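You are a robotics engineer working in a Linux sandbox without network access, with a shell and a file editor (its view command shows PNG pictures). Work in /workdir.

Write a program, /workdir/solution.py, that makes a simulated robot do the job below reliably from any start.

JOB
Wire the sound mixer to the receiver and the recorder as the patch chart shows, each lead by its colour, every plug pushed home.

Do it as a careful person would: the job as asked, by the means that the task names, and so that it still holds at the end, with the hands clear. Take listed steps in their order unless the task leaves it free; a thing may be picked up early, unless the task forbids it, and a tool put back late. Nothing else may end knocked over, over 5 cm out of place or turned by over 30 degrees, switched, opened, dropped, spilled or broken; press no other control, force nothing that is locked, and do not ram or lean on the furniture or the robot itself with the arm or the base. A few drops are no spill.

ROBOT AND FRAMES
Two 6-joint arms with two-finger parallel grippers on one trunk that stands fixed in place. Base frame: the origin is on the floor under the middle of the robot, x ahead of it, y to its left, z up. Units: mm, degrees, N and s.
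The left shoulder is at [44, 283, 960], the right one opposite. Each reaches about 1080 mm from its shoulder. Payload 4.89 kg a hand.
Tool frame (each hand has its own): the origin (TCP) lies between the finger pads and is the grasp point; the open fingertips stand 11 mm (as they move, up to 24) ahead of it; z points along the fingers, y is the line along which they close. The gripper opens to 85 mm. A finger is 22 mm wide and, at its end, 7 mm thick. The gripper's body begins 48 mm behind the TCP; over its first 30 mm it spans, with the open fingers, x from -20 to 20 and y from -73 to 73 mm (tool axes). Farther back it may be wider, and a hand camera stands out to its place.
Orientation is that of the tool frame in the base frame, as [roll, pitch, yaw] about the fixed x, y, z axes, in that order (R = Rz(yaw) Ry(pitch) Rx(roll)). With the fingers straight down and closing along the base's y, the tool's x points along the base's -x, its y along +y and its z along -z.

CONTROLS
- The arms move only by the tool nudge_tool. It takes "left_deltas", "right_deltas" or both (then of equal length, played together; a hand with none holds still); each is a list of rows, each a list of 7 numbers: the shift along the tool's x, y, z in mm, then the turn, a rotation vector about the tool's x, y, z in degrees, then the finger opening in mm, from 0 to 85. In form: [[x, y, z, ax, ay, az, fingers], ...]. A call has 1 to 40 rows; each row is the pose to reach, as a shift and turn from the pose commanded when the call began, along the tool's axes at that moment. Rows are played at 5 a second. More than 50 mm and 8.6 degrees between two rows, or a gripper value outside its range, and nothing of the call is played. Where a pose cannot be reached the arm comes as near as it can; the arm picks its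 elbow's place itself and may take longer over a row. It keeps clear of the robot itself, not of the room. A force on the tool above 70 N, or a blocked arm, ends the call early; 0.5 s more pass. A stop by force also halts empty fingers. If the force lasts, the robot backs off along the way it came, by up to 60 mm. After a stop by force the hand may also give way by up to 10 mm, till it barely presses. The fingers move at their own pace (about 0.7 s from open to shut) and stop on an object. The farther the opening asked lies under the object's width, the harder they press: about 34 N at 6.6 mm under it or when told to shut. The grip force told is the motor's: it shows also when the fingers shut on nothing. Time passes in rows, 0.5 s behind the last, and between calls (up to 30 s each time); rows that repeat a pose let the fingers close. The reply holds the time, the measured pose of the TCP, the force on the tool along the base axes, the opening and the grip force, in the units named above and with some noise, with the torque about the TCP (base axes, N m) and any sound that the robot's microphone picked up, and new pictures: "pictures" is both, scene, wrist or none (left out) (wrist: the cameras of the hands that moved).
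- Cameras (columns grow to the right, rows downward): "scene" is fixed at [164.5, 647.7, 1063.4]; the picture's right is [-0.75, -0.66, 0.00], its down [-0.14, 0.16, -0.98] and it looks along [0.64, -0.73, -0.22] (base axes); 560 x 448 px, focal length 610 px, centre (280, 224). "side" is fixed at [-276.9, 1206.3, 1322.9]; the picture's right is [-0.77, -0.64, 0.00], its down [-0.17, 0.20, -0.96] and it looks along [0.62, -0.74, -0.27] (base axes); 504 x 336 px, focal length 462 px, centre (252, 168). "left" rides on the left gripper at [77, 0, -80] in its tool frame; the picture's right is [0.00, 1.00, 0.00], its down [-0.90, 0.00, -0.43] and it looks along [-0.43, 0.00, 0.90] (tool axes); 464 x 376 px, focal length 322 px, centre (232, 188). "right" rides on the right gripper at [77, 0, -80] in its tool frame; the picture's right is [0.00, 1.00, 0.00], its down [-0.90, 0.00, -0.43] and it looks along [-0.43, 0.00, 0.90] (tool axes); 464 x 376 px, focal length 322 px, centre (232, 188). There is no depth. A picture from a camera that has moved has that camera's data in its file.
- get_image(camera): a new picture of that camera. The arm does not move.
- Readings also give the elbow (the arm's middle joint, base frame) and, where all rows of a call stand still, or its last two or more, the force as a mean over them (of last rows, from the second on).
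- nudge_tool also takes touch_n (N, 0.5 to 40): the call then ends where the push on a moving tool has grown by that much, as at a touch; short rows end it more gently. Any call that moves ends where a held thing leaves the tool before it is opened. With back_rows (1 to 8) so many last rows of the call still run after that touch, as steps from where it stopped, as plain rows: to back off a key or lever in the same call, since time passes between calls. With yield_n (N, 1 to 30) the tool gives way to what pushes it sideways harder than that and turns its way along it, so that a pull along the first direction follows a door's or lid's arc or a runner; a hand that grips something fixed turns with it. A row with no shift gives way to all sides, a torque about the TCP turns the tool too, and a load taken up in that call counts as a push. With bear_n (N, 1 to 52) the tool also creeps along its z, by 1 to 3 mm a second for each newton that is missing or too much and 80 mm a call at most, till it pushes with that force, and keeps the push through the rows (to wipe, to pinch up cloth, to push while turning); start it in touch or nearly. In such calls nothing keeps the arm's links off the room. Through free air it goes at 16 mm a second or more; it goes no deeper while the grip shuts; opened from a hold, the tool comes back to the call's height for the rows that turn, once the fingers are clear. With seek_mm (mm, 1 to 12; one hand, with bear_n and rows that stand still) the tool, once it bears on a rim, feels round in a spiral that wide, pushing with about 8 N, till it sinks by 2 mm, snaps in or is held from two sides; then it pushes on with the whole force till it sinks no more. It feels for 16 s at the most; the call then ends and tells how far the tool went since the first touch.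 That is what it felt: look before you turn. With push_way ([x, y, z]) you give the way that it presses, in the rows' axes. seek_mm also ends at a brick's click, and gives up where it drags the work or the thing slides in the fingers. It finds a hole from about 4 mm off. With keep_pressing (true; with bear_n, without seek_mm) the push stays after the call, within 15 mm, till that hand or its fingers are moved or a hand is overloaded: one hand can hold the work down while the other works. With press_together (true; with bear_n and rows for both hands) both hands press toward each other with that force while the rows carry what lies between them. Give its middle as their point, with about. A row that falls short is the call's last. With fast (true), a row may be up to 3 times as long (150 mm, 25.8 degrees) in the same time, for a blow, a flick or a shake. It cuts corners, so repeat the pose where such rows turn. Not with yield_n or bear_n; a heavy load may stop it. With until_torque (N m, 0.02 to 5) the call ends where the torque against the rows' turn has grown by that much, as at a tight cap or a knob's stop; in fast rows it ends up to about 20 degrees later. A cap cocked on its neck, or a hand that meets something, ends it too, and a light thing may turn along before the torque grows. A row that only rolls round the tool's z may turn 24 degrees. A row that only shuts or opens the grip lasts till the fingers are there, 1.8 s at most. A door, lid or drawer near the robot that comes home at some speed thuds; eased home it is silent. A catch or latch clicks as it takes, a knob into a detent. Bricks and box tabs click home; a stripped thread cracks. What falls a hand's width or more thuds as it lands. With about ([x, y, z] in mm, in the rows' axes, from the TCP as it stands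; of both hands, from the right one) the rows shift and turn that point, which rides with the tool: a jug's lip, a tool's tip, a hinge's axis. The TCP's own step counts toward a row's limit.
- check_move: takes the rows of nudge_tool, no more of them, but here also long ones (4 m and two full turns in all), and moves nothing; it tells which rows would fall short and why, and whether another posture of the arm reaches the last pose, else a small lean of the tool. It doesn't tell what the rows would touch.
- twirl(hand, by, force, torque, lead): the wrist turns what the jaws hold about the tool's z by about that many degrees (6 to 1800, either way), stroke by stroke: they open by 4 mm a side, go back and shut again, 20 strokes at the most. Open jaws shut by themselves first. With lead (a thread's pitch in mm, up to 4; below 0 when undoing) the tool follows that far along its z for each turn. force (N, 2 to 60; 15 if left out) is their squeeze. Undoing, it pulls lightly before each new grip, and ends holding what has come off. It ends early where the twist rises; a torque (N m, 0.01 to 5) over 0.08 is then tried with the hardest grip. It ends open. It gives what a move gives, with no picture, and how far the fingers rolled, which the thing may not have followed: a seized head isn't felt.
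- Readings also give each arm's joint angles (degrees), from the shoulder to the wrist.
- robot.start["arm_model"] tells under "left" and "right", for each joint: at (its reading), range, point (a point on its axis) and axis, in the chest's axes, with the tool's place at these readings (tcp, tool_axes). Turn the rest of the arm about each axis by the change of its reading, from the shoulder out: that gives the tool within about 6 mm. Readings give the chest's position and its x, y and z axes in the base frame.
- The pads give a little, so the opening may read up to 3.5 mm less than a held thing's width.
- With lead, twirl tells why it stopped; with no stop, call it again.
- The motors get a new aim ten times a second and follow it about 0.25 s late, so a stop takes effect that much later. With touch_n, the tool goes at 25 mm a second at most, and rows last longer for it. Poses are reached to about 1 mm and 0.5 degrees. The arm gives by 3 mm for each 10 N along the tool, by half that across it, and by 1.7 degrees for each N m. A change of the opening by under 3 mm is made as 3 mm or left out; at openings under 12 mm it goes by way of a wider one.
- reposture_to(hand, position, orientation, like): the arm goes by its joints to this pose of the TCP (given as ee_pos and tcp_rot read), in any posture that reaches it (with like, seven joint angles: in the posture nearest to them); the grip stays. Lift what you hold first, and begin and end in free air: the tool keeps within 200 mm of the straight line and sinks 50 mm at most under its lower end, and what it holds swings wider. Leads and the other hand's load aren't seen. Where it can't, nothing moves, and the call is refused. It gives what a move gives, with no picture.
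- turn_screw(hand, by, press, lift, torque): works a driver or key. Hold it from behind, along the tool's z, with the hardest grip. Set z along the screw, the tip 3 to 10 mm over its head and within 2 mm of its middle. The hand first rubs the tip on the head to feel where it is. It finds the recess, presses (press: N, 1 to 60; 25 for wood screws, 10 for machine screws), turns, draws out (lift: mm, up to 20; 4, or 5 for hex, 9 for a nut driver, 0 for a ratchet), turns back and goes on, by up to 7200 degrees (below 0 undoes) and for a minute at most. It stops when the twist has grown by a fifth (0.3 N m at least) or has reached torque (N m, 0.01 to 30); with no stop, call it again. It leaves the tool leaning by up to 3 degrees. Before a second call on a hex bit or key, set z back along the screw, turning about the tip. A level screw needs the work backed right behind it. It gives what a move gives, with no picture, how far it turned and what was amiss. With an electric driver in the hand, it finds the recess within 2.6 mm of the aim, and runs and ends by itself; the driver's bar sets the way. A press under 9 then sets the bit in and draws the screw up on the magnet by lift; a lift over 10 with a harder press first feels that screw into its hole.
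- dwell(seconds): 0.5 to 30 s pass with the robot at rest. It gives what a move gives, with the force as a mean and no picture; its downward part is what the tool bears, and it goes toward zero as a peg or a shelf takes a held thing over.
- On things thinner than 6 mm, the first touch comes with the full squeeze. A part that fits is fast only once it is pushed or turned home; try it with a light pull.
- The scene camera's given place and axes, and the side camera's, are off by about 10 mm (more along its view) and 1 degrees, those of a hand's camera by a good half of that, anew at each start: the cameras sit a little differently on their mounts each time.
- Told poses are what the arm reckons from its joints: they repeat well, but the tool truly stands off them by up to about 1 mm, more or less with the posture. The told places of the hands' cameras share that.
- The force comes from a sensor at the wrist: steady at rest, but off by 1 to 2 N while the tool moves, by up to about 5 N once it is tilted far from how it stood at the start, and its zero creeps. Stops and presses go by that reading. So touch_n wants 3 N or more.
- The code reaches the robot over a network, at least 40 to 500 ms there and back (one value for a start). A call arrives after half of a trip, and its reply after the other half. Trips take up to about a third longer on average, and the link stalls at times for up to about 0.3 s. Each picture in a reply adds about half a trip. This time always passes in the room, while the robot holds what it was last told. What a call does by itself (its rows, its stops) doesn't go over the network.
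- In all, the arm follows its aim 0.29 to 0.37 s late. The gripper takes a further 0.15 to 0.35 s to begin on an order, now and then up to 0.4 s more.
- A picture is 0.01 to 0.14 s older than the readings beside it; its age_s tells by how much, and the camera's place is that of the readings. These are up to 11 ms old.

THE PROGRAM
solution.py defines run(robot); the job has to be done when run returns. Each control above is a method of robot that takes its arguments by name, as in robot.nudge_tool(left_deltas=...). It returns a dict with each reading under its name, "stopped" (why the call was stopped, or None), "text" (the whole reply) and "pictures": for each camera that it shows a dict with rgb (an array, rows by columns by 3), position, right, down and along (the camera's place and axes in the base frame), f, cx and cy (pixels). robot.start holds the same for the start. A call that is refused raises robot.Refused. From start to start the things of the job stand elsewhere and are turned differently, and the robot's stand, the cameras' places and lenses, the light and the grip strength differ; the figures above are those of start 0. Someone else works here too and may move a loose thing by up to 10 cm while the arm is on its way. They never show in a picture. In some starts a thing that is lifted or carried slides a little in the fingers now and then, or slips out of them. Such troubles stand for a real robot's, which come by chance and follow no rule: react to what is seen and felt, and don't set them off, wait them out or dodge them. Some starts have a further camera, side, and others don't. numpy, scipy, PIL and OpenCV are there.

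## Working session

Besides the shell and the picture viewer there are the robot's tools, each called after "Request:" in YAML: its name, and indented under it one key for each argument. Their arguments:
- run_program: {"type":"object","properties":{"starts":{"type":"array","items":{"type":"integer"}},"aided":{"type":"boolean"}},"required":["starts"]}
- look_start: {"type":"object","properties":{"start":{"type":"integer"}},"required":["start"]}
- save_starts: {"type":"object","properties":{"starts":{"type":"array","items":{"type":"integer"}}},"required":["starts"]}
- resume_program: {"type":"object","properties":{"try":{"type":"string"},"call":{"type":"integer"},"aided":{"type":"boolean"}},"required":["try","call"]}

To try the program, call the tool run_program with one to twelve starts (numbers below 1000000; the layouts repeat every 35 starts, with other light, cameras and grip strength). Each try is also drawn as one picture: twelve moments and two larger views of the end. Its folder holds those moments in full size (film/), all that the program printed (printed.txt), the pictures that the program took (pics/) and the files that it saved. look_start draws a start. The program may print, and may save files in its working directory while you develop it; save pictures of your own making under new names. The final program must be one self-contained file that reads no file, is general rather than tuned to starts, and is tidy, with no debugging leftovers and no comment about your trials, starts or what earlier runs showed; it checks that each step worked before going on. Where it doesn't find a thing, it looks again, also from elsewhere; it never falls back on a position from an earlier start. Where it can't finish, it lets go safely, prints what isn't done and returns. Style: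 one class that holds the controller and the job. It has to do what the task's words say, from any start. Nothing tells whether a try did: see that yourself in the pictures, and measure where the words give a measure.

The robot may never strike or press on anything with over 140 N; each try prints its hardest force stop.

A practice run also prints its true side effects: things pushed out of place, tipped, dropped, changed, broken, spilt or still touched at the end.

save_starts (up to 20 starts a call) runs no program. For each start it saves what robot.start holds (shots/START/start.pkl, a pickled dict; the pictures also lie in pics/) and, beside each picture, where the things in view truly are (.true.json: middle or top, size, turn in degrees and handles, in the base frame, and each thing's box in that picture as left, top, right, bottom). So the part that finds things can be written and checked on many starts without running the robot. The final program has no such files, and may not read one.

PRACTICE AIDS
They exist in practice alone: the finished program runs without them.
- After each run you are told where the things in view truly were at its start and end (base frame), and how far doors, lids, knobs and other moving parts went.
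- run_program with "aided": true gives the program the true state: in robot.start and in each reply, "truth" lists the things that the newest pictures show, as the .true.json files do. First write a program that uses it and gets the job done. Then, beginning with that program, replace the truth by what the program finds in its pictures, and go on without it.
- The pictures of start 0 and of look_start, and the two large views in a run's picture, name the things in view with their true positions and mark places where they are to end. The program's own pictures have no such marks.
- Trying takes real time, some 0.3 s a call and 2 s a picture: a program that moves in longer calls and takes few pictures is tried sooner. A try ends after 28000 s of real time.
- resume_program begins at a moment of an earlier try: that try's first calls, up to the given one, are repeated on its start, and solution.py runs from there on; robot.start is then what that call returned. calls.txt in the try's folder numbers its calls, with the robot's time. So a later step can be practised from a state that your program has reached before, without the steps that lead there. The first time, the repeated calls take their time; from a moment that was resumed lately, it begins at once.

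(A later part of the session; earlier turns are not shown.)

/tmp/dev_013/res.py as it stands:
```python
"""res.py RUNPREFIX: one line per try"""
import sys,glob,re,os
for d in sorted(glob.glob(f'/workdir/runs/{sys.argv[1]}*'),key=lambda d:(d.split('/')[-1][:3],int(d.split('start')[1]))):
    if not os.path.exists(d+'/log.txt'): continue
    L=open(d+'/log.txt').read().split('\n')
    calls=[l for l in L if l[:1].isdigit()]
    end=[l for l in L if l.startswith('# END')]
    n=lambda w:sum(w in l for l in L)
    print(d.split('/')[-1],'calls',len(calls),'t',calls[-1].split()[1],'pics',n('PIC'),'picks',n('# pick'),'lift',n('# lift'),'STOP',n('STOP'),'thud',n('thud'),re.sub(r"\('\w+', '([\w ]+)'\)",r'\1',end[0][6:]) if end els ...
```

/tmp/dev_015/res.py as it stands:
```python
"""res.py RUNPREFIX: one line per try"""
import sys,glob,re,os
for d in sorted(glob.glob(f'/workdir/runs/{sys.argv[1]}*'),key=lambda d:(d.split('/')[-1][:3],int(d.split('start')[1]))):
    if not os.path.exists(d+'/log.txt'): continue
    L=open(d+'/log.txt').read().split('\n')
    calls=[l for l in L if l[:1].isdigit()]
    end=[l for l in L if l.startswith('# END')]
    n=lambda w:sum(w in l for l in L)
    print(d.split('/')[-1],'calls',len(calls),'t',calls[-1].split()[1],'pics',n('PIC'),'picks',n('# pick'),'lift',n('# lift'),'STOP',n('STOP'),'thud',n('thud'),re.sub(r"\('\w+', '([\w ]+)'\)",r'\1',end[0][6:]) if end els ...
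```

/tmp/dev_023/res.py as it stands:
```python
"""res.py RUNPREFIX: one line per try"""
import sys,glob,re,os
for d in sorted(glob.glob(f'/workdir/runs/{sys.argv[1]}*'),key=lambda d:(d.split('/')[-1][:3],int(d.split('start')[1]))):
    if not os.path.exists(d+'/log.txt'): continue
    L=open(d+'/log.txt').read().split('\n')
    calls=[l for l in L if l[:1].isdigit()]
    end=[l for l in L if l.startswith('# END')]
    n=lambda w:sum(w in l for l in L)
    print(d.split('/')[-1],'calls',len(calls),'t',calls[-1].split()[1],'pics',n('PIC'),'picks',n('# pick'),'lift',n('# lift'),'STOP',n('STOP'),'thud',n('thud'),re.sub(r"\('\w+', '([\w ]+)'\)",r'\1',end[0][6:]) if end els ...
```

Request:
run_program:
  starts: [249,251,253,259,261,262,267,271,276,277,279,247]
  aided: true

```text
start 249: the program ran to its end; ended at 1014 s after 415 calls; force stops 0; side effects: none; picture: runs/024_start249/film.png
truly, at the start (base frame, mm): red jack lead middle [756.0, 184.0, 743.0]; red jack plug middle [824.0, 406.0, 747.0], turned -27.0 degrees; red jack plug middle [708.0, -44.0, 747.0], turned -7.0 degrees; yellow jack lead middle [624.0, 92.0, 743.0]; yellow jack plug middle [620.0, 325.0, 747.0], turned 1.0 degrees; yellow jack plug middle [628.0, -141.0, 747.0], turned 2.0 degrees; green jack lead middle [724.0, 69.0, 747.0]; green jack plug middle [716.0, 301.0, 747.0], turned -2.0 degrees; green jack plug middle [768.0, -158.0, 747.0], turned -159.0 degrees; white jack lead middle [674.0, -84.0, 743.0]; white jack plug middle [686.0, 149.0, 747.0], turned -2.0 degrees; white jack plug middle [663.0, -317.0, 747.0], turned -2.0 degrees; blue jack lead middle [745.0, -108.0, 761.0]; blue jack plug middle [849.0, -62.0, 820.0], turned 113.0 degrees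; blue jack plug middle [733.0, -320.0, 747.0], turned -2.0 degrees; microphone receiver middle [870.0, 260.0, 780.0], turned -90.0 degrees
truly, at the end (base frame, mm): red jack lead middle [694.0, 183.0, 759.0]; red jack plug middle [806.0, 310.0, 780.0], turned -84.0 degrees; red jack plug middle [806.0, 66.0, 780.0], turned 100.0 degrees; yellow jack lead middle [694.0, 134.0, 761.0]; yellow jack plug middle [806.0, 260.0, 780.0], turned -59.0 degrees; yellow jack plug middle [806.0, 16.0, 780.0], turned 111.0 degrees; green jack lead middle [679.0, 159.0, 763.0]; green jack plug middle [806.0, 210.0, 780.0], turned -5.0 degrees; green jack plug middle [806.0, 116.0, 780.0], turned 91.0 degrees; white jack lead middle [682.0, -118.0, 763.0]; white jack plug middle [806.0, -34.0, 780.0], turned 73.0 degrees; white jack plug middle [806.0, -190.0, 780.0], turned 178.0 degrees; blue jack lead middle [683.0, -163.0, 761.0]; blue jack plug middle [806.0, -250.0, 780.0], turned 90.0 degrees; blue jack plug middle [806.0, -84.0, 780.0], turned 90.0 degrees; battery box middle [680.0, -845.0, 754.0], turned -98.0 degrees

start 251: the program ran to its end; ended at 1215 s after 578 calls; force stops 0; side effects: none; picture: runs/024_start251/film.png
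truly, at the start (base frame, mm): red jack lead middle [760.0, -43.0, 743.0]; red jack plug middle [760.0, 190.0, 747.0], turned 1.0 degrees; red jack plug middle [759.0, -276.0, 747.0], turned 5.0 degrees; yellow jack lead middle [696.0, 6.0, 743.0]; yellow jack plug middle [697.0, 239.0, 747.0], turned 0.0 degrees; yellow jack plug middle [696.0, -227.0, 747.0], turned 0.0 degrees; green jack lead middle [791.0, -7.0, 744.0]; green jack plug middle [802.0, 224.0, 747.0], turned 2.0 degrees; green jack plug middle [723.0, -226.0, 747.0], turned 146.0 degrees; white jack lead middle [712.0, -206.0, 743.0]; white jack plug middle [722.0, 27.0, 747.0], turned 9.0 degrees; white jack plug middle [701.0, -439.0, 747.0], turned -2.0 degrees; blue jack lead middle [776.0, -169.0, 747.0]; blue jack plug middle [679.0, 39.0, 747.0], turned 30.0 degrees; blue jack plug middle [808.0, -396.0, 747.0], turned 177.0 degrees; sound recorder middle [910.0, -343.0, 780.0], turned -93.0 degrees
truly, at the end (base frame, mm): red jack lead middle [747.0, 86.0, 759.0]; red jack plug middle [856.0, 220.0, 780.0], turned -74.0 degrees; red jack plug middle [856.0, -40.0, 780.0], turned 92.0 degrees; yellow jack lead middle [747.0, 37.0, 761.0]; yellow jack plug middle [856.0, 170.0, 780.0], turned -23.0 degrees; yellow jack plug middle [856.0, -90.0, 780.0], turned -102.0 degrees; green jack lead middle [730.0, 58.0, 761.0]; green jack plug middle [856.0, 121.0, 780.0], turned 33.0 degrees; green jack plug middle [856.0, 10.0, 780.0], turned 91.0 degrees; white jack lead middle [734.0, -224.0, 765.0]; white jack plug middle [856.0, -313.0, 780.0], turned -90.0 degrees; white jack plug middle [856.0, -140.0, 780.0], turned 74.0 degrees; blue jack lead middle [734.0, -287.0, 763.0]; blue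 jack plug middle [856.0, -190.0, 780.0], turned -89.0 degrees; blue jack plug middle [856.0, -373.0, 780.0], turned -92.0 degrees

start 253: the program ran to its end; ended at 1374 s after 543 calls; force stops 0; side effects: none; picture: runs/024_start253/film.png
truly, at the start (base frame, mm): red jack lead middle [736.0, 33.0, 743.0]; red jack plug middle [723.0, 266.0, 747.0], turned 3.0 degrees; red jack plug middle [745.0, -200.0, 747.0], turned 13.0 degrees; yellow jack lead middle [707.0, 9.0, 745.0]; yellow jack plug middle [691.0, 240.0, 747.0], turned 2.0 degrees; yellow jack plug middle [773.0, -210.0, 747.0], turned -62.0 degrees; green jack lead middle [827.0, 34.0, 745.0]; green jack plug middle [826.0, 267.0, 747.0], turned 0.0 degrees; green jack plug middle [814.0, -198.0, 747.0], turned -179.0 degrees; white jack lead middle [713.0, -110.0, 744.0]; white jack plug middle [773.0, 114.0, 747.0], turned -30.0 degrees; white jack plug middle [683.0, -341.0, 747.0], turned -4.0 degrees; blue jack lead middle [810.0, -137.0, 744.0]; blue jack plug middle [805.0, 95.0, 747.0], turned -38.0 degrees; blue jack plug middle [810.0, -369.0, 747.0], turned 0.0 degrees; sound recorder middle [916.0, -270.0, 780.0], turned -89.0 degrees
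truly, at the end (base frame, mm): red jack lead middle [755.0, 162.0, 767.0]; red jack plug middle [856.0, 259.0, 780.0], turned 58.0 degrees; red jack plug middle [856.0, 17.0, 780.0], turned 148.0 degrees; yellow jack lead middle [749.0, 76.0, 762.0]; yellow jack plug middle [856.0, 209.0, 780.0], turned -89.0 degrees; yellow jack plug middle [856.0, -33.0, 780.0], turned 92.0 degrees; green jack lead middle [799.0, 131.0, 772.0]; green jack plug middle [853.0, 159.0, 780.0], turned -90.0 degrees; green jack plug middle [854.0, 67.0, 780.0], turned -94.0 degrees; white jack lead middle [733.0, -167.0, 761.0]; white jack plug middle [856.0, -83.0, 780.0], turned 70.0 degrees; white jack plug middle [856.0, -240.0, 780.0], turned 92.0 degrees; blue jack lead middle [735.0, -230.0, 759.0]; blue jack plug middle [856.0, -133.0, 780.0], turned 83.0 degrees; blue jack plug middle [856.0, -300.0, 780.0], turned -110.0 degrees
Not done: the green plug is not known to be home in BOOM of the receiver.

start 259: the program ran to its end; ended at 998 s after 431 calls; force stops 0; side effects: none; picture: runs/024_start259/film.png
truly, at the start (base frame, mm): red jack lead middle [758.0, 115.0, 743.0]; red jack plug middle [755.0, 348.0, 747.0], turned 1.0 degrees; red jack plug middle [766.0, -118.0, 747.0], turned 3.0 degrees; yellow jack lead middle [677.0, 122.0, 743.0]; yellow jack plug middle [680.0, 355.0, 747.0], turned 1.0 degrees; yellow jack plug middle [674.0, -111.0, 747.0], turned 0.0 degrees; green jack lead middle [832.0, 19.0, 743.0]; green jack plug middle [828.0, 252.0, 747.0], turned 1.0 degrees; green jack plug middle [836.0, -214.0, 747.0], turned 1.0 degrees; white jack lead middle [720.0, -81.0, 746.0]; white jack plug middle [660.0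, 138.0, 748.0], turned 0.0 degrees; white jack plug middle [737.0, -312.0, 747.0], turned 4.0 degrees; blue jack lead middle [734.0, 14.0, 744.0]; blue jack plug middle [726.0, 246.0, 747.0], turned 6.0 degrees; blue jack plug middle [752.0, -217.0, 747.0], turned 4.0 degrees; sound recorder middle [920.0, -230.0, 780.0], turned -90.0 degrees
truly, at the end (base frame, mm): red jack lead middle [745.0, 180.0, 759.0]; red jack plug middle [856.0, 309.0, 780.0], turned -74.0 degrees; red jack plug middle [856.0, 60.0, 780.0], turned 100.0 degrees; yellow jack lead middle [745.0, 130.0, 761.0]; yellow jack plug middle [856.0, 259.0, 780.0], turned -89.0 degrees; yellow jack plug middle [856.0, 10.0, 780.0], turned 105.0 degrees; green jack lead middle [730.0, 155.0, 762.0]; green jack plug middle [856.0, 209.0, 780.0], turned 79.0 degrees; green jack plug middle [856.0, 110.0, 780.0], turned 91.0 degrees; white jack lead middle [732.0, -125.0, 762.0]; white jack plug middle [856.0, -40.0, 780.0], turned -89.0 degrees; white jack plug middle [856.0, -200.0, 780.0], turned -90.0 degrees; blue jack lead middle [733.0, -177.0, 760.0]; blue jack plug middle [856.0, -90.0, 780.0], turned -89.0 degrees; blue jack plug middle [856.0, -260.0, 780.0], turned -92.0 degrees

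start 261: the program ran to its end; ended at 1228 s after 468 calls; force stops 0; side effects: none; picture: runs/024_start261/film.png
truly, at the start (base frame, mm): red jack lead middle [699.0, 69.0, 743.0]; red jack plug middle [711.0, 302.0, 747.0], turned -2.0 degrees; red jack plug middle [688.0, -163.0, 747.0], turned -2.0 degrees; yellow jack lead middle [645.0, 92.0, 743.0]; yellow jack plug middle [665.0, 324.0, 747.0], turned -2.0 degrees; yellow jack plug middle [590.0, -133.0, 747.0], turned -179.0 degrees; green jack lead middle [757.0, 74.0, 743.0]; green jack plug middle [754.0, 307.0, 747.0], turned 4.0 degrees; green jack plug middle [731.0, -157.0, 747.0], turned -13.0 degrees; white jack lead middle [660.0, -51.0, 743.0]; white jack plug middle [687.0, 180.0, 747.0], turned -6.0 degrees; white jack plug middle [633.0, -283.0, 747.0], turned -6.0 degrees; blue jack lead middle [777.0, -109.0, 744.0]; blue jack plug middle [745.0, 122.0, 747.0], turned -78.0 degrees; blue jack plug middle [806.0, -340.0, 747.0], turned 6.0 degrees
truly, at the end (base frame, mm): red jack lead middle [693.0, 184.0, 760.0]; red jack plug middle [806.0, 310.0, 780.0], turned -89.0 degrees; red jack plug middle [806.0, 68.0, 780.0], turned -144.0 degrees; yellow jack lead middle [693.0, 135.0, 761.0]; yellow jack plug middle [806.0, 259.0, 780.0], turned -74.0 degrees; yellow jack plug middle [806.0, 18.0, 780.0], turned -138.0 degrees; green jack lead middle [680.0, 156.0, 761.0]; green jack plug middle [806.0, 210.0, 780.0], turned -72.0 degrees; green jack plug middle [806.0, 118.0, 780.0], turned 92.0 degrees; white jack lead middle [682.0, -112.0, 761.0]; white jack plug middle [806.0, -32.0, 780.0], turned 1.0 degrees; white jack plug middle [806.0,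 -185.0, 780.0], turned -144.0 degrees; blue jack lead middle [683.0, -168.0, 760.0]; blue jack plug middle [806.0, -82.0, 780.0], turned 66.0 degrees; blue jack plug middle [806.0, -244.0, 780.0], turned -91.0 degrees; battery box middle [680.0, -845.0, 754.0], turned -98.0 degrees

start 262: the program ran to its end; ended at 1033 s after 440 calls; force stops 0; side effects: none; picture: runs/024_start262/film.png
truly, at the start (base frame, mm): red jack lead middle [704.0, 92.0, 744.0]; red jack plug middle [677.0, 320.0, 747.0], turned 15.0 degrees; red jack plug middle [707.0, -139.0, 747.0], turned -132.0 degrees; yellow jack lead middle [639.0, -41.0, 743.0]; yellow jack plug middle [641.0, 192.0, 747.0], turned 0.0 degrees; yellow jack plug middle [636.0, -274.0, 747.0], turned 0.0 degrees; green jack lead middle [759.0, 81.0, 743.0]; green jack plug middle [748.0, 314.0, 747.0], turned 3.0 degrees; green jack plug middle [767.0, -152.0, 747.0], turned 3.0 degrees; white jack lead middle [690.0, -44.0, 744.0]; white jack plug middle [674.0, 187.0, 747.0], turned -50.0 degrees; white jack plug middle [696.0, -276.0, 747.0], turned 2.0 degrees; blue jack lead middle [747.0, -24.0, 743.0]; blue jack plug middle [741.0, 209.0, 747.0], turned 2.0 degrees; blue jack plug middle [755.0, -257.0, 747.0], turned 3.0 degrees
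truly, at the end (base frame, mm): red jack lead middle [695.0, 181.0, 760.0]; red jack plug middle [806.0, 310.0, 780.0], turned -89.0 degrees; red jack plug middle [806.0, 60.0, 780.0], turned -141.0 degrees; yellow jack lead middle [695.0, 131.0, 761.0]; yellow jack plug middle [806.0, 260.0, 780.0], turned -63.0 degrees; yellow jack plug middle [806.0, 10.0, 780.0], turned -125.0 degrees; green jack lead middle [679.0, 156.0, 762.0]; green jack plug middle [806.0, 210.0, 780.0], turned -75.0 degrees; green jack plug middle [806.0, 110.0, 780.0], turned 91.0 degrees; white jack lead middle [681.0, -118.0, 761.0]; white jack plug middle [806.0, -40.0, 780.0], turned -57.0 degrees; white jack plug middle [805.0, -194.0, 780.0], turned -99.0 degrees; blue jack lead middle [681.0, -178.0, 760.0]; blue jack plug middle [806.0, -90.0, 780.0], turned 79.0 degrees; blue jack plug middle [802.0, -253.0, 780.0], turned 122.0 degrees; battery box middle [680.0, -845.0, 754.0], turned -98.0 degrees

start 267: the program ran to its end; ended at 935 s after 416 calls; force stops 0; side effects: none; picture: runs/024_start267/film.png
truly, at the start (base frame, mm): red jack lead middle [760.0, 13.0, 744.0]; red jack plug middle [759.0, 246.0, 747.0], turned -86.0 degrees; red jack plug middle [773.0, -219.0, 747.0], turned 8.0 degrees; yellow jack lead middle [747.0, 127.0, 743.0]; yellow jack plug middle [809.0, 352.0, 747.0], turned -13.0 degrees; yellow jack plug middle [684.0, -97.0, 747.0], turned -14.0 degrees; green jack lead middle [814.0, 25.0, 743.0]; green jack plug middle [819.0, 258.0, 747.0], turned -1.0 degrees; green jack plug middle [809.0, -208.0, 747.0], turned -1.0 degrees; white jack lead middle [751.0, -176.0, 743.0]; white jack plug middle [749.0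, 57.0, 747.0], turned -3.0 degrees; white jack plug middle [772.0, -408.0, 747.0], turned 8.0 degrees; blue jack lead middle [791.0, -63.0, 743.0]; blue jack plug middle [795.0, 169.0, 747.0], turned 0.0 degrees; blue jack plug middle [787.0, -296.0, 747.0], turned 0.0 degrees; sound recorder middle [920.0, -280.0, 780.0], turned -90.0 degrees
truly, at the end (base frame, mm): red jack lead middle [744.0, 128.0, 760.0]; red jack plug middle [856.0, 255.0, 780.0], turned 31.0 degrees; red jack plug middle [856.0, 10.0, 780.0], turned 95.0 degrees; yellow jack lead middle [744.0, 79.0, 759.0]; yellow jack plug middle [856.0, 205.0, 780.0], turned -62.0 degrees; yellow jack plug middle [856.0, -40.0, 780.0], turned 93.0 degrees; green jack lead middle [730.0, 102.0, 761.0]; green jack plug middle [856.0, 155.0, 780.0], turned -11.0 degrees; green jack plug middle [856.0, 60.0, 780.0], turned 92.0 degrees; white jack lead middle [733.0, -174.0, 760.0]; white jack plug middle [856.0, -90.0, 780.0], turned 71.0 degrees; white jack plug middle [856.0, -250.0, 780.0], turned 126.0 degrees; blue jack lead middle [734.0, -234.0, 760.0]; blue jack plug middle [856.0, -140.0, 780.0], turned 59.0 degrees; blue jack plug middle [856.0, -310.0, 780.0], turned 162.0 degrees

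start 271: the program ran to its end; ended at 947 s after 457 calls; force stops 0; side effects: none; picture: runs/024_start271/film.png
truly, at the start (base frame, mm): red jack lead middle [732.0, 159.0, 745.0]; red jack plug middle [708.0, 389.0, 747.0], turned 2.0 degrees; red jack plug middle [800.0, -61.0, 747.0], turned -54.0 degrees; yellow jack lead middle [648.0, 149.0, 743.0]; yellow jack plug middle [648.0, 382.0, 747.0], turned -1.0 degrees; yellow jack plug middle [654.0, -84.0, 747.0], turned 3.0 degrees; green jack lead middle [774.0, 110.0, 743.0]; green jack plug middle [774.0, 343.0, 747.0], turned 0.0 degrees; green jack plug middle [774.0, -123.0, 747.0], turned -1.0 degrees; white jack lead middle [626.0, 65.0, 743.0]; white jack plug middle [620.0, 298.0, 747.0], turned 2.0 degrees; white jack plug middle [637.0, -167.0, 747.0], turned 5.0 degrees; blue jack lead middle [721.0, 13.0, 743.0]; blue jack plug middle [736.0, 245.0, 747.0], turned -2.0 degrees; blue jack plug middle [707.0, -220.0, 747.0], turned -1.0 degrees; sound recorder middle [863.0, -192.0, 780.0], turned -96.0 degrees
truly, at the end (base frame, mm): red jack lead middle [694.0, 227.0, 759.0]; red jack plug middle [806.0, 354.0, 780.0], turned -89.0 degrees; red jack plug middle [806.0, 110.0, 780.0], turned 115.0 degrees; yellow jack lead middle [694.0, 178.0, 762.0]; yellow jack plug middle [806.0, 304.0, 780.0], turned -88.0 degrees; yellow jack plug middle [806.0, 60.0, 780.0], turned 99.0 degrees; green jack lead middle [680.0, 200.0, 761.0]; green jack plug middle [806.0, 254.0, 780.0], turned 6.0 degrees; green jack plug middle [806.0, 160.0, 780.0], turned 91.0 degrees; white jack lead middle [682.0, -74.0, 761.0]; white jack plug middle [806.0, 10.0, 780.0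], turned -85.0 degrees; white jack plug middle [804.0, -159.0, 780.0], turned -116.0 degrees; blue jack lead middle [681.0, -131.0, 760.0]; blue jack plug middle [806.0, -40.0, 780.0], turned -75.0 degrees; blue jack plug middle [799.0, -218.0, 780.0], turned 103.0 degrees; battery box middle [680.0, -795.0, 754.0], turned -98.0 degrees

start 276: the program ran to its end; ended at 947 s after 434 calls; force stops 0; side effects: none; picture: runs/024_start276/film.png
truly, at the start (base frame, mm): red jack lead middle [762.0, 90.0, 743.0]; red jack plug middle [769.0, 323.0, 747.0], turned -1.0 degrees; red jack plug middle [755.0, -143.0, 747.0], turned 12.0 degrees; yellow jack lead middle [735.0, 54.0, 745.0]; yellow jack plug middle [721.0, 285.0, 747.0], turned -4.0 degrees; yellow jack plug middle [795.0, -170.0, 747.0], turned -68.0 degrees; green jack lead middle [817.0, 16.0, 743.0]; green jack plug middle [810.0, 249.0, 747.0], turned 2.0 degrees; green jack plug middle [819.0, -217.0, 747.0], turned 0.0 degrees; white jack lead middle [690.0, -112.0, 743.0]; white jack plug middle [674.0, 120.0, 747.0], turned 4.0 degrees; white jack plug middle [706.0, -344.0, 747.0], turned 4.0 degrees; blue jack lead middle [775.0, -135.0, 746.0]; blue jack plug middle [786.0, 97.0, 747.0], turned -10.0 degrees; blue jack plug middle [800.0, -366.0, 747.0], turned -168.0 degrees; microphone receiver middle [920.0, 210.0, 780.0], turned -90.0 degrees
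truly, at the end (base frame, mm): red jack lead middle [744.0, 134.0, 760.0]; red jack plug middle [856.0, 260.0, 780.0], turned -1.0 degrees; red jack plug middle [856.0, 16.0, 780.0], turned 99.0 degrees; yellow jack lead middle [744.0, 85.0, 759.0]; yellow jack plug middle [856.0, 210.0, 780.0], turned -78.0 degrees; yellow jack plug middle [856.0, -34.0, 780.0], turned 92.0 degrees; green jack lead middle [730.0, 107.0, 761.0]; green jack plug middle [856.0, 160.0, 780.0], turned 88.0 degrees; green jack plug middle [856.0, 65.0, 780.0], turned 91.0 degrees; white jack lead middle [732.0, -163.0, 761.0]; white jack plug middle [856.0, -85.0, 780.0], turned 81.0 degrees; white jack plug middle [856.0, -233.0, 780.0], turned 103.0 degrees; blue jack lead middle [732.0, -217.0, 763.0]; blue jack plug middle [856.0, -135.0, 780.0], turned -90.0 degrees; blue jack plug middle [856.0, -293.0, 780.0], turned -90.0 degrees

start 277: the program ran to its end; ended at 992 s after 433 calls; force stops 0; side effects: none; picture: runs/024_start277/film.png
truly, at the start (base frame, mm): red jack lead middle [769.0, 132.0, 743.0]; red jack plug middle [783.0, 365.0, 747.0], turned -1.0 degrees; red jack plug middle [755.0, -101.0, 747.0], turned -3.0 degrees; yellow jack lead middle [677.0, 130.0, 743.0]; yellow jack plug middle [671.0, 363.0, 747.0], turned 2.0 degrees; yellow jack plug middle [683.0, -103.0, 747.0], turned 2.0 degrees; green jack lead middle [829.0, 142.0, 745.0]; green jack plug middle [822.0, 375.0, 747.0], turned -5.0 degrees; green jack plug middle [840.0, -91.0, 747.0], turned -175.0 degrees; white jack lead middle [712.0, 52.0, 743.0]; white jack plug middle [710.0, 285.0, 747.0], turned 1.0 degrees; white jack plug middle [713.0, -181.0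, 747.0], turned 1.0 degrees; blue jack lead middle [826.0, 4.0, 745.0]; blue jack plug middle [787.0, 229.0, 747.0], turned 17.0 degrees; blue jack plug middle [802.0, -225.0, 747.0], turned 167.0 degrees; microphone receiver middle [920.0, 310.0, 780.0], turned -90.0 degrees
truly, at the end (base frame, mm): red jack lead middle [745.0, 230.0, 760.0]; red jack plug middle [856.0, 359.0, 780.0], turned -89.0 degrees; red jack plug middle [856.0, 110.0, 780.0], turned -92.0 degrees; yellow jack lead middle [745.0, 181.0, 761.0]; yellow jack plug middle [856.0, 310.0, 780.0], turned -75.0 degrees; yellow jack plug middle [856.0, 60.0, 780.0], turned -172.0 degrees; green jack lead middle [730.0, 204.0, 762.0]; green jack plug middle [856.0, 260.0, 780.0], turned 31.0 degrees; green jack plug middle [856.0, 160.0, 780.0], turned 91.0 degrees; white jack lead middle [733.0, -74.0, 760.0]; white jack plug middle [856.0, 10.0, 780.0], turned 89.0 degrees; white jack plug middle [856.0, -150.0, 780.0], turned 93.0 degrees; blue jack lead middle [734.0, -134.0, 760.0]; blue jack plug middle [856.0, -40.0, 780.0], turned 64.0 degrees; blue jack plug middle [856.0, -210.0, 780.0], turned 93.0 degrees; battery box middle [730.0, -795.0, 754.0], turned -98.0 degrees

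start 279: the program ran to its end; ended at 1081 s after 444 calls; force stops 0; side effects: none; picture: runs/024_start279/film.png
truly, at the start (base frame, mm): red jack lead middle [708.0, 64.0, 744.0]; red jack plug middle [717.0, 296.0, 747.0], turned -1.0 degrees; red jack plug middle [654.0, -161.0, 747.0], turned 160.0 degrees; yellow jack lead middle [649.0, 88.0, 743.0]; yellow jack plug middle [673.0, 319.0, 747.0], turned -5.0 degrees; yellow jack plug middle [625.0, -144.0, 747.0], turned -5.0 degrees; green jack lead middle [771.0, 42.0, 743.0]; green jack plug middle [770.0, 275.0, 747.0], turned 1.0 degrees; green jack plug middle [772.0, -191.0, 747.0], turned 1.0 degrees; white jack lead middle [674.0, -99.0, 743.0]; white jack plug middle [689.0, 133.0, 747.0], turned -3.0 degrees; white jack plug middle [660.0, -332.0, 747.0], turned -3.0 degrees; blue jack lead middle [727.0, -88.0, 743.0]; blue jack plug middle [743.0, 144.0, 747.0], turned -4.0 degrees; blue jack plug middle [710.0, -320.0, 747.0], turned -4.0 degrees; microphone receiver middle [863.0, 255.0, 780.0], turned -88.0 degrees
truly, at the end (base frame, mm): red jack lead middle [692.0, 183.0, 760.0]; red jack plug middle [806.0, 305.0, 780.0], turned -89.0 degrees; red jack plug middle [806.0, 68.0, 780.0], turned -91.0 degrees; yellow jack lead middle [692.0, 132.0, 761.0]; yellow jack plug middle [806.0, 255.0, 780.0], turned -86.0 degrees; yellow jack plug middle [806.0, 18.0, 780.0], turned -106.0 degrees; green jack lead middle [680.0, 154.0, 761.0]; green jack plug middle [806.0, 205.0, 780.0], turned 63.0 degrees; green jack plug middle [806.0, 118.0, 780.0], turned 91.0 degrees; white jack lead middle [682.0, -112.0, 761.0]; white jack plug middle [806.0,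 -32.0, 780.0], turned -41.0 degrees; white jack plug middle [806.0, -185.0, 780.0], turned 127.0 degrees; blue jack lead middle [683.0, -170.0, 760.0]; blue jack plug middle [806.0, -82.0, 780.0], turned 85.0 degrees; blue jack plug middle [806.0, -245.0, 780.0], turned -129.0 degrees; battery box middle [680.0, -845.0, 754.0], turned -98.0 degrees

start 247: the program ran to its end; ended at 900 s after 429 calls; force stops 0; side effects: none; picture: runs/024_start247/film.png
truly, at the start (base frame, mm): red jack lead middle [700.0, 74.0, 744.0]; red jack plug middle [678.0, 306.0, 747.0], turned 6.0 degrees; red jack plug middle [740.0, -155.0, 747.0], turned -72.0 degrees; yellow jack lead middle [629.0, 70.0, 743.0]; yellow jack plug middle [625.0, 303.0, 747.0], turned 2.0 degrees; yellow jack plug middle [634.0, -163.0, 747.0], turned 2.0 degrees; green jack lead middle [763.0, 74.0, 743.0]; green jack plug middle [772.0, 307.0, 747.0], turned -2.0 degrees; green jack plug middle [755.0, -159.0, 747.0], turned 1.0 degrees; white jack lead middle [660.0, -31.0, 743.0]; white jack plug middle [669.0, 202.0, 747.0], turned -2.0 degrees; white jack plug middle [651.0, -264.0, 747.0], turned -2.0 degrees; blue jack lead middle [720.0, -51.0, 743.0]; blue jack plug middle [734.0, 181.0, 747.0], turned -3.0 degrees; blue jack plug middle [706.0, -284.0, 747.0], turned -1.0 degrees; microphone receiver middle [870.0, 260.0, 780.0], turned -90.0 degrees
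truly, at the end (base frame, mm): red jack lead middle [695.0, 183.0, 759.0]; red jack plug middle [806.0, 310.0, 780.0], turned -89.0 degrees; red jack plug middle [806.0, 60.0, 780.0], turned -111.0 degrees; yellow jack lead middle [695.0, 131.0, 760.0]; yellow jack plug middle [806.0, 260.0, 780.0], turned -20.0 degrees; yellow jack plug middle [806.0, 10.0, 780.0], turned 112.0 degrees; green jack lead middle [679.0, 157.0, 762.0]; green jack plug middle [806.0, 210.0, 780.0], turned -58.0 degrees; green jack plug middle [806.0, 110.0, 780.0], turned 91.0 degrees; white jack lead middle [683.0, -128.0, 760.0]; white jack plug middle [806.0, -40.0, 780.0], turned -18.0 degrees; white jack plug middle [806.0, -207.0, 780.0], turned 113.0 degrees; blue jack lead middle [685.0, -190.0, 759.0]; blue jack plug middle [806.0, -90.0, 780.0], turned -67.0 degrees; blue jack plug middle [806.0, -267.0, 780.0], turned -136.0 degrees; battery box middle [680.0, -845.0, 754.0], turned -98.0 degrees
```

```bash
cd /workdir; python3 dev/res.py 024; python3 dev/lg.py 024_start253 | sed 's/ | see[0-9]*:[^|<]*//g' | cut -c1-330 | sed -n 3,60p; grep -h "# gaps\|# box recorder" runs/024_start271/log.txt runs/024_start262/log.txt | cut -c1-200 | grep -A1 "box recorder" | tail -12
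```

```text
024_start247 calls 429 t 900.1 pics 87 picks 16 lift 0 STOP 0 thud 0 filled 10 tries {} real 587
024_start249 calls 415 t 1013.4 pics 88 picks 14 lift 1 STOP 0 thud 0 filled 10 tries {} real 641
024_start251 calls 578 t 1215.2 pics 112 picks 18 lift 1 STOP 0 thud 0 filled 10 tries {IN 1: 2, OUT R: 2} real 795
024_start253 calls 543 t 1373.2 pics 108 picks 18 lift 1 STOP 1 thud 0 filled 10 tries {} real 863
024_start259 calls 431 t 998.2 pics 87 picks 16 lift 0 STOP 0 thud 0 filled 10 tries {} real 646
024_start261 calls 468 t 1228.1 pics 97 picks 17 lift 0 STOP 0 thud 0 filled 10 tries {} real 704
024_start262 calls 440 t 1032.4 pics 93 picks 16 lift 0 STOP 0 thud 0 filled 10 tries {} real 673
024_start267 calls 416 t 934.5 pics 85 picks 15 lift 0 STOP 0 thud 0 filled 10 tries {} real 590
024_start271 calls 457 t 947.3 pics 91 picks 17 lift 0 STOP 0 thud 0 filled 10 tries {} real 665
024_start276 calls 434 t 946.7 pics 88 picks 16 lift 0 STOP 0 thud 0 filled 10 tries {} real 637
024_start277 calls 433 t 991.6 pics 90 picks 16 lift 0 STOP 0 thud 0 filled 10 tries {} real 649
024_start279 calls 444 t 1080.6 pics 93 picks 16 lift 0 STOP 0 thud 0 filled 10 tries {} real 654
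@46 p20 calibration left 42 [-1.6 -4.5 -8.9 -0.2 -0.2 0.3 780.7 852.1 -36.4 3.4 860.3 210.1 0.1] [0.2 0.3 0.5]| see22:b810/-360/-89(0.87),r744/-187/-88(0.84),y768/-200/-64(0.8),w684/-331/-96(0.8),g815/-185/-91(0.77)
@54 p23 RIGHT [810 -359.7 747.3 -91 ] r r0 t0 c2.6 [0, 2, 0] landed 0 22 -0.9 closed24 0.2
@72 p25 LEFT [684 -331 747.3 -95 ] r r0 t0 c0.0 [0, 0, 5] landed 0 22 -1.0 closed26 0.2| see28:y691/231/92(0.79),r724/257/93(0.73),g823/108/86(0.66)| see30:y691/230/91(0.91),r724/256/94(0.82)
@101 p30 HOST [724.2 256.1 747.4 94 ] l r0 t0 c0.0 [0, 0, 0] landed 0 22 -0.3 closed31 0.2| see33:b799/-558/-88(0.81),g815/-333/-86(0.72),w743/-357/-86(0.66) again (recorder, LEFT)
@120 p34 LEFT [743.5 -360.9 747.3 -87.5] r r0 t0 c0.0 [0, 0, 7] landed 0 22 -0.9 closed35 -0.1
@142 p36 GUEST [692.2 228 747.4 106 ] l r0 t0 c0.0 [0, 0, 0] landed 0 22 -0.4 closed37 0.2| see39:w756/-417/-90(0.8)
@159 p39 LEFT [755.5 -416.6 747.3 -90.5] r r0 t0 c0.0 [0, 0, 10] landed 0 22 -1.0 closed40 0.2
@182 p41 OUT R [805 -115.8 747.3 94 ] r r-5 t0 c5.8 [0, 54, 0] landed 0 22 -0.0 closed42 1.8 <STOP@191>
@196 p43 OUT R [786.4 -118 747.3 103.5] r r0 t0 c0.9 [0, 47, 0] landed 0 22 2.0 closed44 0.6 h0.4 box45[850.5 -36.4 3.4] 0.83 h-0.1 entered 11.8 pushed T 25.9
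@219 p47 OUT L [752.4 -86.5 747.3 86.5] r r0 t0 c0.1 [0, 2, 0] landed 0 22 -0.8 closed48 0.2 h-0.1 box49[851.5 -37 3.8] 0.93 h-0.1 entered 12.0 pushed T 22.2| see52:g778/-332/-76(0.86)
@246 p52 IN 1 [778.1 -331.9 747.3 -76 ] r r0 t0 c10.4 [0, 102, 7]| see54:g778/-332/-76(0.84)
@256 p54 IN 1 [778.3 -331.8 747.3 -75.5] r r0 t0 c10.4 [0, 108, 12] landed 30 12 -0.6 closed55 0.4 lift (mixer, IN 1) -77.2 [69.9] h0.6 box56[852.6 -36.6 3.9] 0.72 h0.2 entered 12.0 pushed F 34.5 pushed F 0.3 pull 9.6 box58[859.4 -32.8 0.6] 0.97
@287 p58 gaps {IN 1: 0.7, OUT R: -0.4, OUT L: -0.8}
@291 p59 IN 2 [735.7 12.1 747.4 -101.5] l r0 t0 c1.0 [0, 4, 2] landed 0 22 -0.5 closed60 0.4 h0.0 box61[860 -32.5 0.7] 0.91 h-0.3 entered 12.1 pushed T 23.3| see64:y776/-13/-92(0.84)
@319 p64 IN 3 [775.5 -12.7 747.4 -92 ] l r0 t0 c5.3 [0, 0, 3] landed 0 22 -0.4 closed65 -0.4 h0.4 box66[861.7 -32 0.1] 0.95 h0.4 entered 11.7 pushed T 20.2| see69:g759/83/-68(0.67)
@351 p70 BOOM [760.4 80.1 747.4 -68.5] l r0 t0 c0.5 [0, 62, 1] landed -24 18 -0.4 closed71 0.2 h0.4 box72[860.1 210.1 0.1] 0.91 h0.2 entered 11.9 pushed F 19.4 pushed F 0.0 pull 9.5 box74[861 209.6 0.5] 0.93
@377 p74 gaps {BOOM: 4.7} closed75 0.0| see77:y729/329/108(0.83),r754/387/96(0.74)
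@394 p78 GUEST [728.6 329.7 747.4 109 ] l r0 t0 c0.0 [0, 0, 0] landed 0 22 -0.6 closed79 -0.4 h0.6 box80[861 209.6 0.4] 0.9 h0.6 entered 11.8 pushed T 20.4
@418 p82 HOST [753.6 393.9 747.4 94 ] l r0 t0 c0.0 [0, 0, 0] landed 0 22 -0.8 closed83 -0.5 h0.0 box84[861 209.9 0.4] 0.91 h0.2 entered 11.3 pushed T 22.2| see87:w750/-453/-80(0.78),b798/-512/-78(0.78)
@449 p88 LEFT [750 -455.2 747.3 -80.5] r r0 t0 c0.0 [0, 1, 12] landed 0 22 -0.8 closed89 0.2 h0.4 box90[856 -271 1.2] 0.89 h0.4 entered 11.3 pushed T 28.0
@472 p92 RIGHT [797.3 -512.9 747.3 -79 ] r r0 t0 c0.0 [0, 3, 0] landed 0 22 -0.9 closed93 -0.4 h0.0 box94[860.7 -269 0.1] 0.91 h0.0 entered 11.1 pushed T 21.5 box96[860.6 -32.4 -0 ] 0.97
@494 p96 gaps {OUT R: -1.0, OUT L: -0.8, IN 1: 1.5, IN 2: -0.4, IN 3: -0.4} box97[861.5 210.2 0.2] 0.95
@497 p97 gaps {BOOM: 4.0, HOST: -0.6, GUEST: -0.2} closed98 -0.4 pushed F 7.8 box99[861.2 -269.2 -0.1] 0.95
@509 p99 gaps {RIGHT: 0.0, LEFT: -0.4} box100[860.9 -32.4 0.1] 0.97
@511 p100 gaps {OUT R: -0.4, OUT L: -0.6, IN 1: 1.5, IN 2: -0.4, IN 3: -0.6} box101[861.1 210.2 0.1] 0.96
@514 p101 gaps {BOOM: 2.5, HOST: -0.4, GUEST: -0.2} closed102 -1.0 box103[860.5 -269.2 0 ] 0.96
@525 p103 gaps {RIGHT: -0.8, LEFT: -0.8} box104[860.6 -32.4 0.1] 0.97
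@527 p104 gaps {OUT R: -0.6, OUT L: -0.8, IN 1: 1.1, IN 2: -0.6, IN 3: -0.6} box105[861.4 209.9 0.1] 0.96
@530 p105 gaps {BOOM: 3.1, HOST: -0.4, GUEST: -0.6} closed106 -0.1 pushed F 8.6 box107[860.5 -269.3 -0.1] 0.96
@542 p107 gaps {RIGHT: -0.4, LEFT: -0.2}
@543 p107 END filled 10 tries {} real 863
# box recorder [ 803.4 -186.2   -6.1] 0.89
# box recorder [ 803.4 -185.5   -6.1] 0.91
# gaps {('mixer', 'OUT R'): -0.6000000000000014, ('mixer', 'IN 1'): -0.8000000000000007, ('mixer', 'IN 3'): -0.6000000000000014, ('mixer', 'IN 2'): -0.8000000000000007, ('mixer', 'OUT L'): -0.60000000
--
# box recorder [ 806.6 -189.    -3.6] 0.96
# gaps {('recorder', 'RIGHT'): -0.40000000000000213, ('recorder', 'LEFT'): -0.6000000000000014}
# box recorder [ 805.8 -222.1   -3.5] 0.88
# box recorder [ 806.8 -221.7   -3.2] 0.89
# gaps {('mixer', 'IN 1'): -0.8000000000000007, ('mixer', 'OUT L'): -0.6000000000000014, ('mixer', 'IN 2'): -0.40000000000000213, ('mixer', 'OUT R'): -0.8000000000000007, ('mixer', 'IN 3'): -0.6000000
--
# box recorder [ 808.7 -223.8   -2. ] 0.96
# gaps {('recorder', 'RIGHT'): -0.40000000000000213, ('recorder', 'LEFT'): -0.40000000000000213}
```

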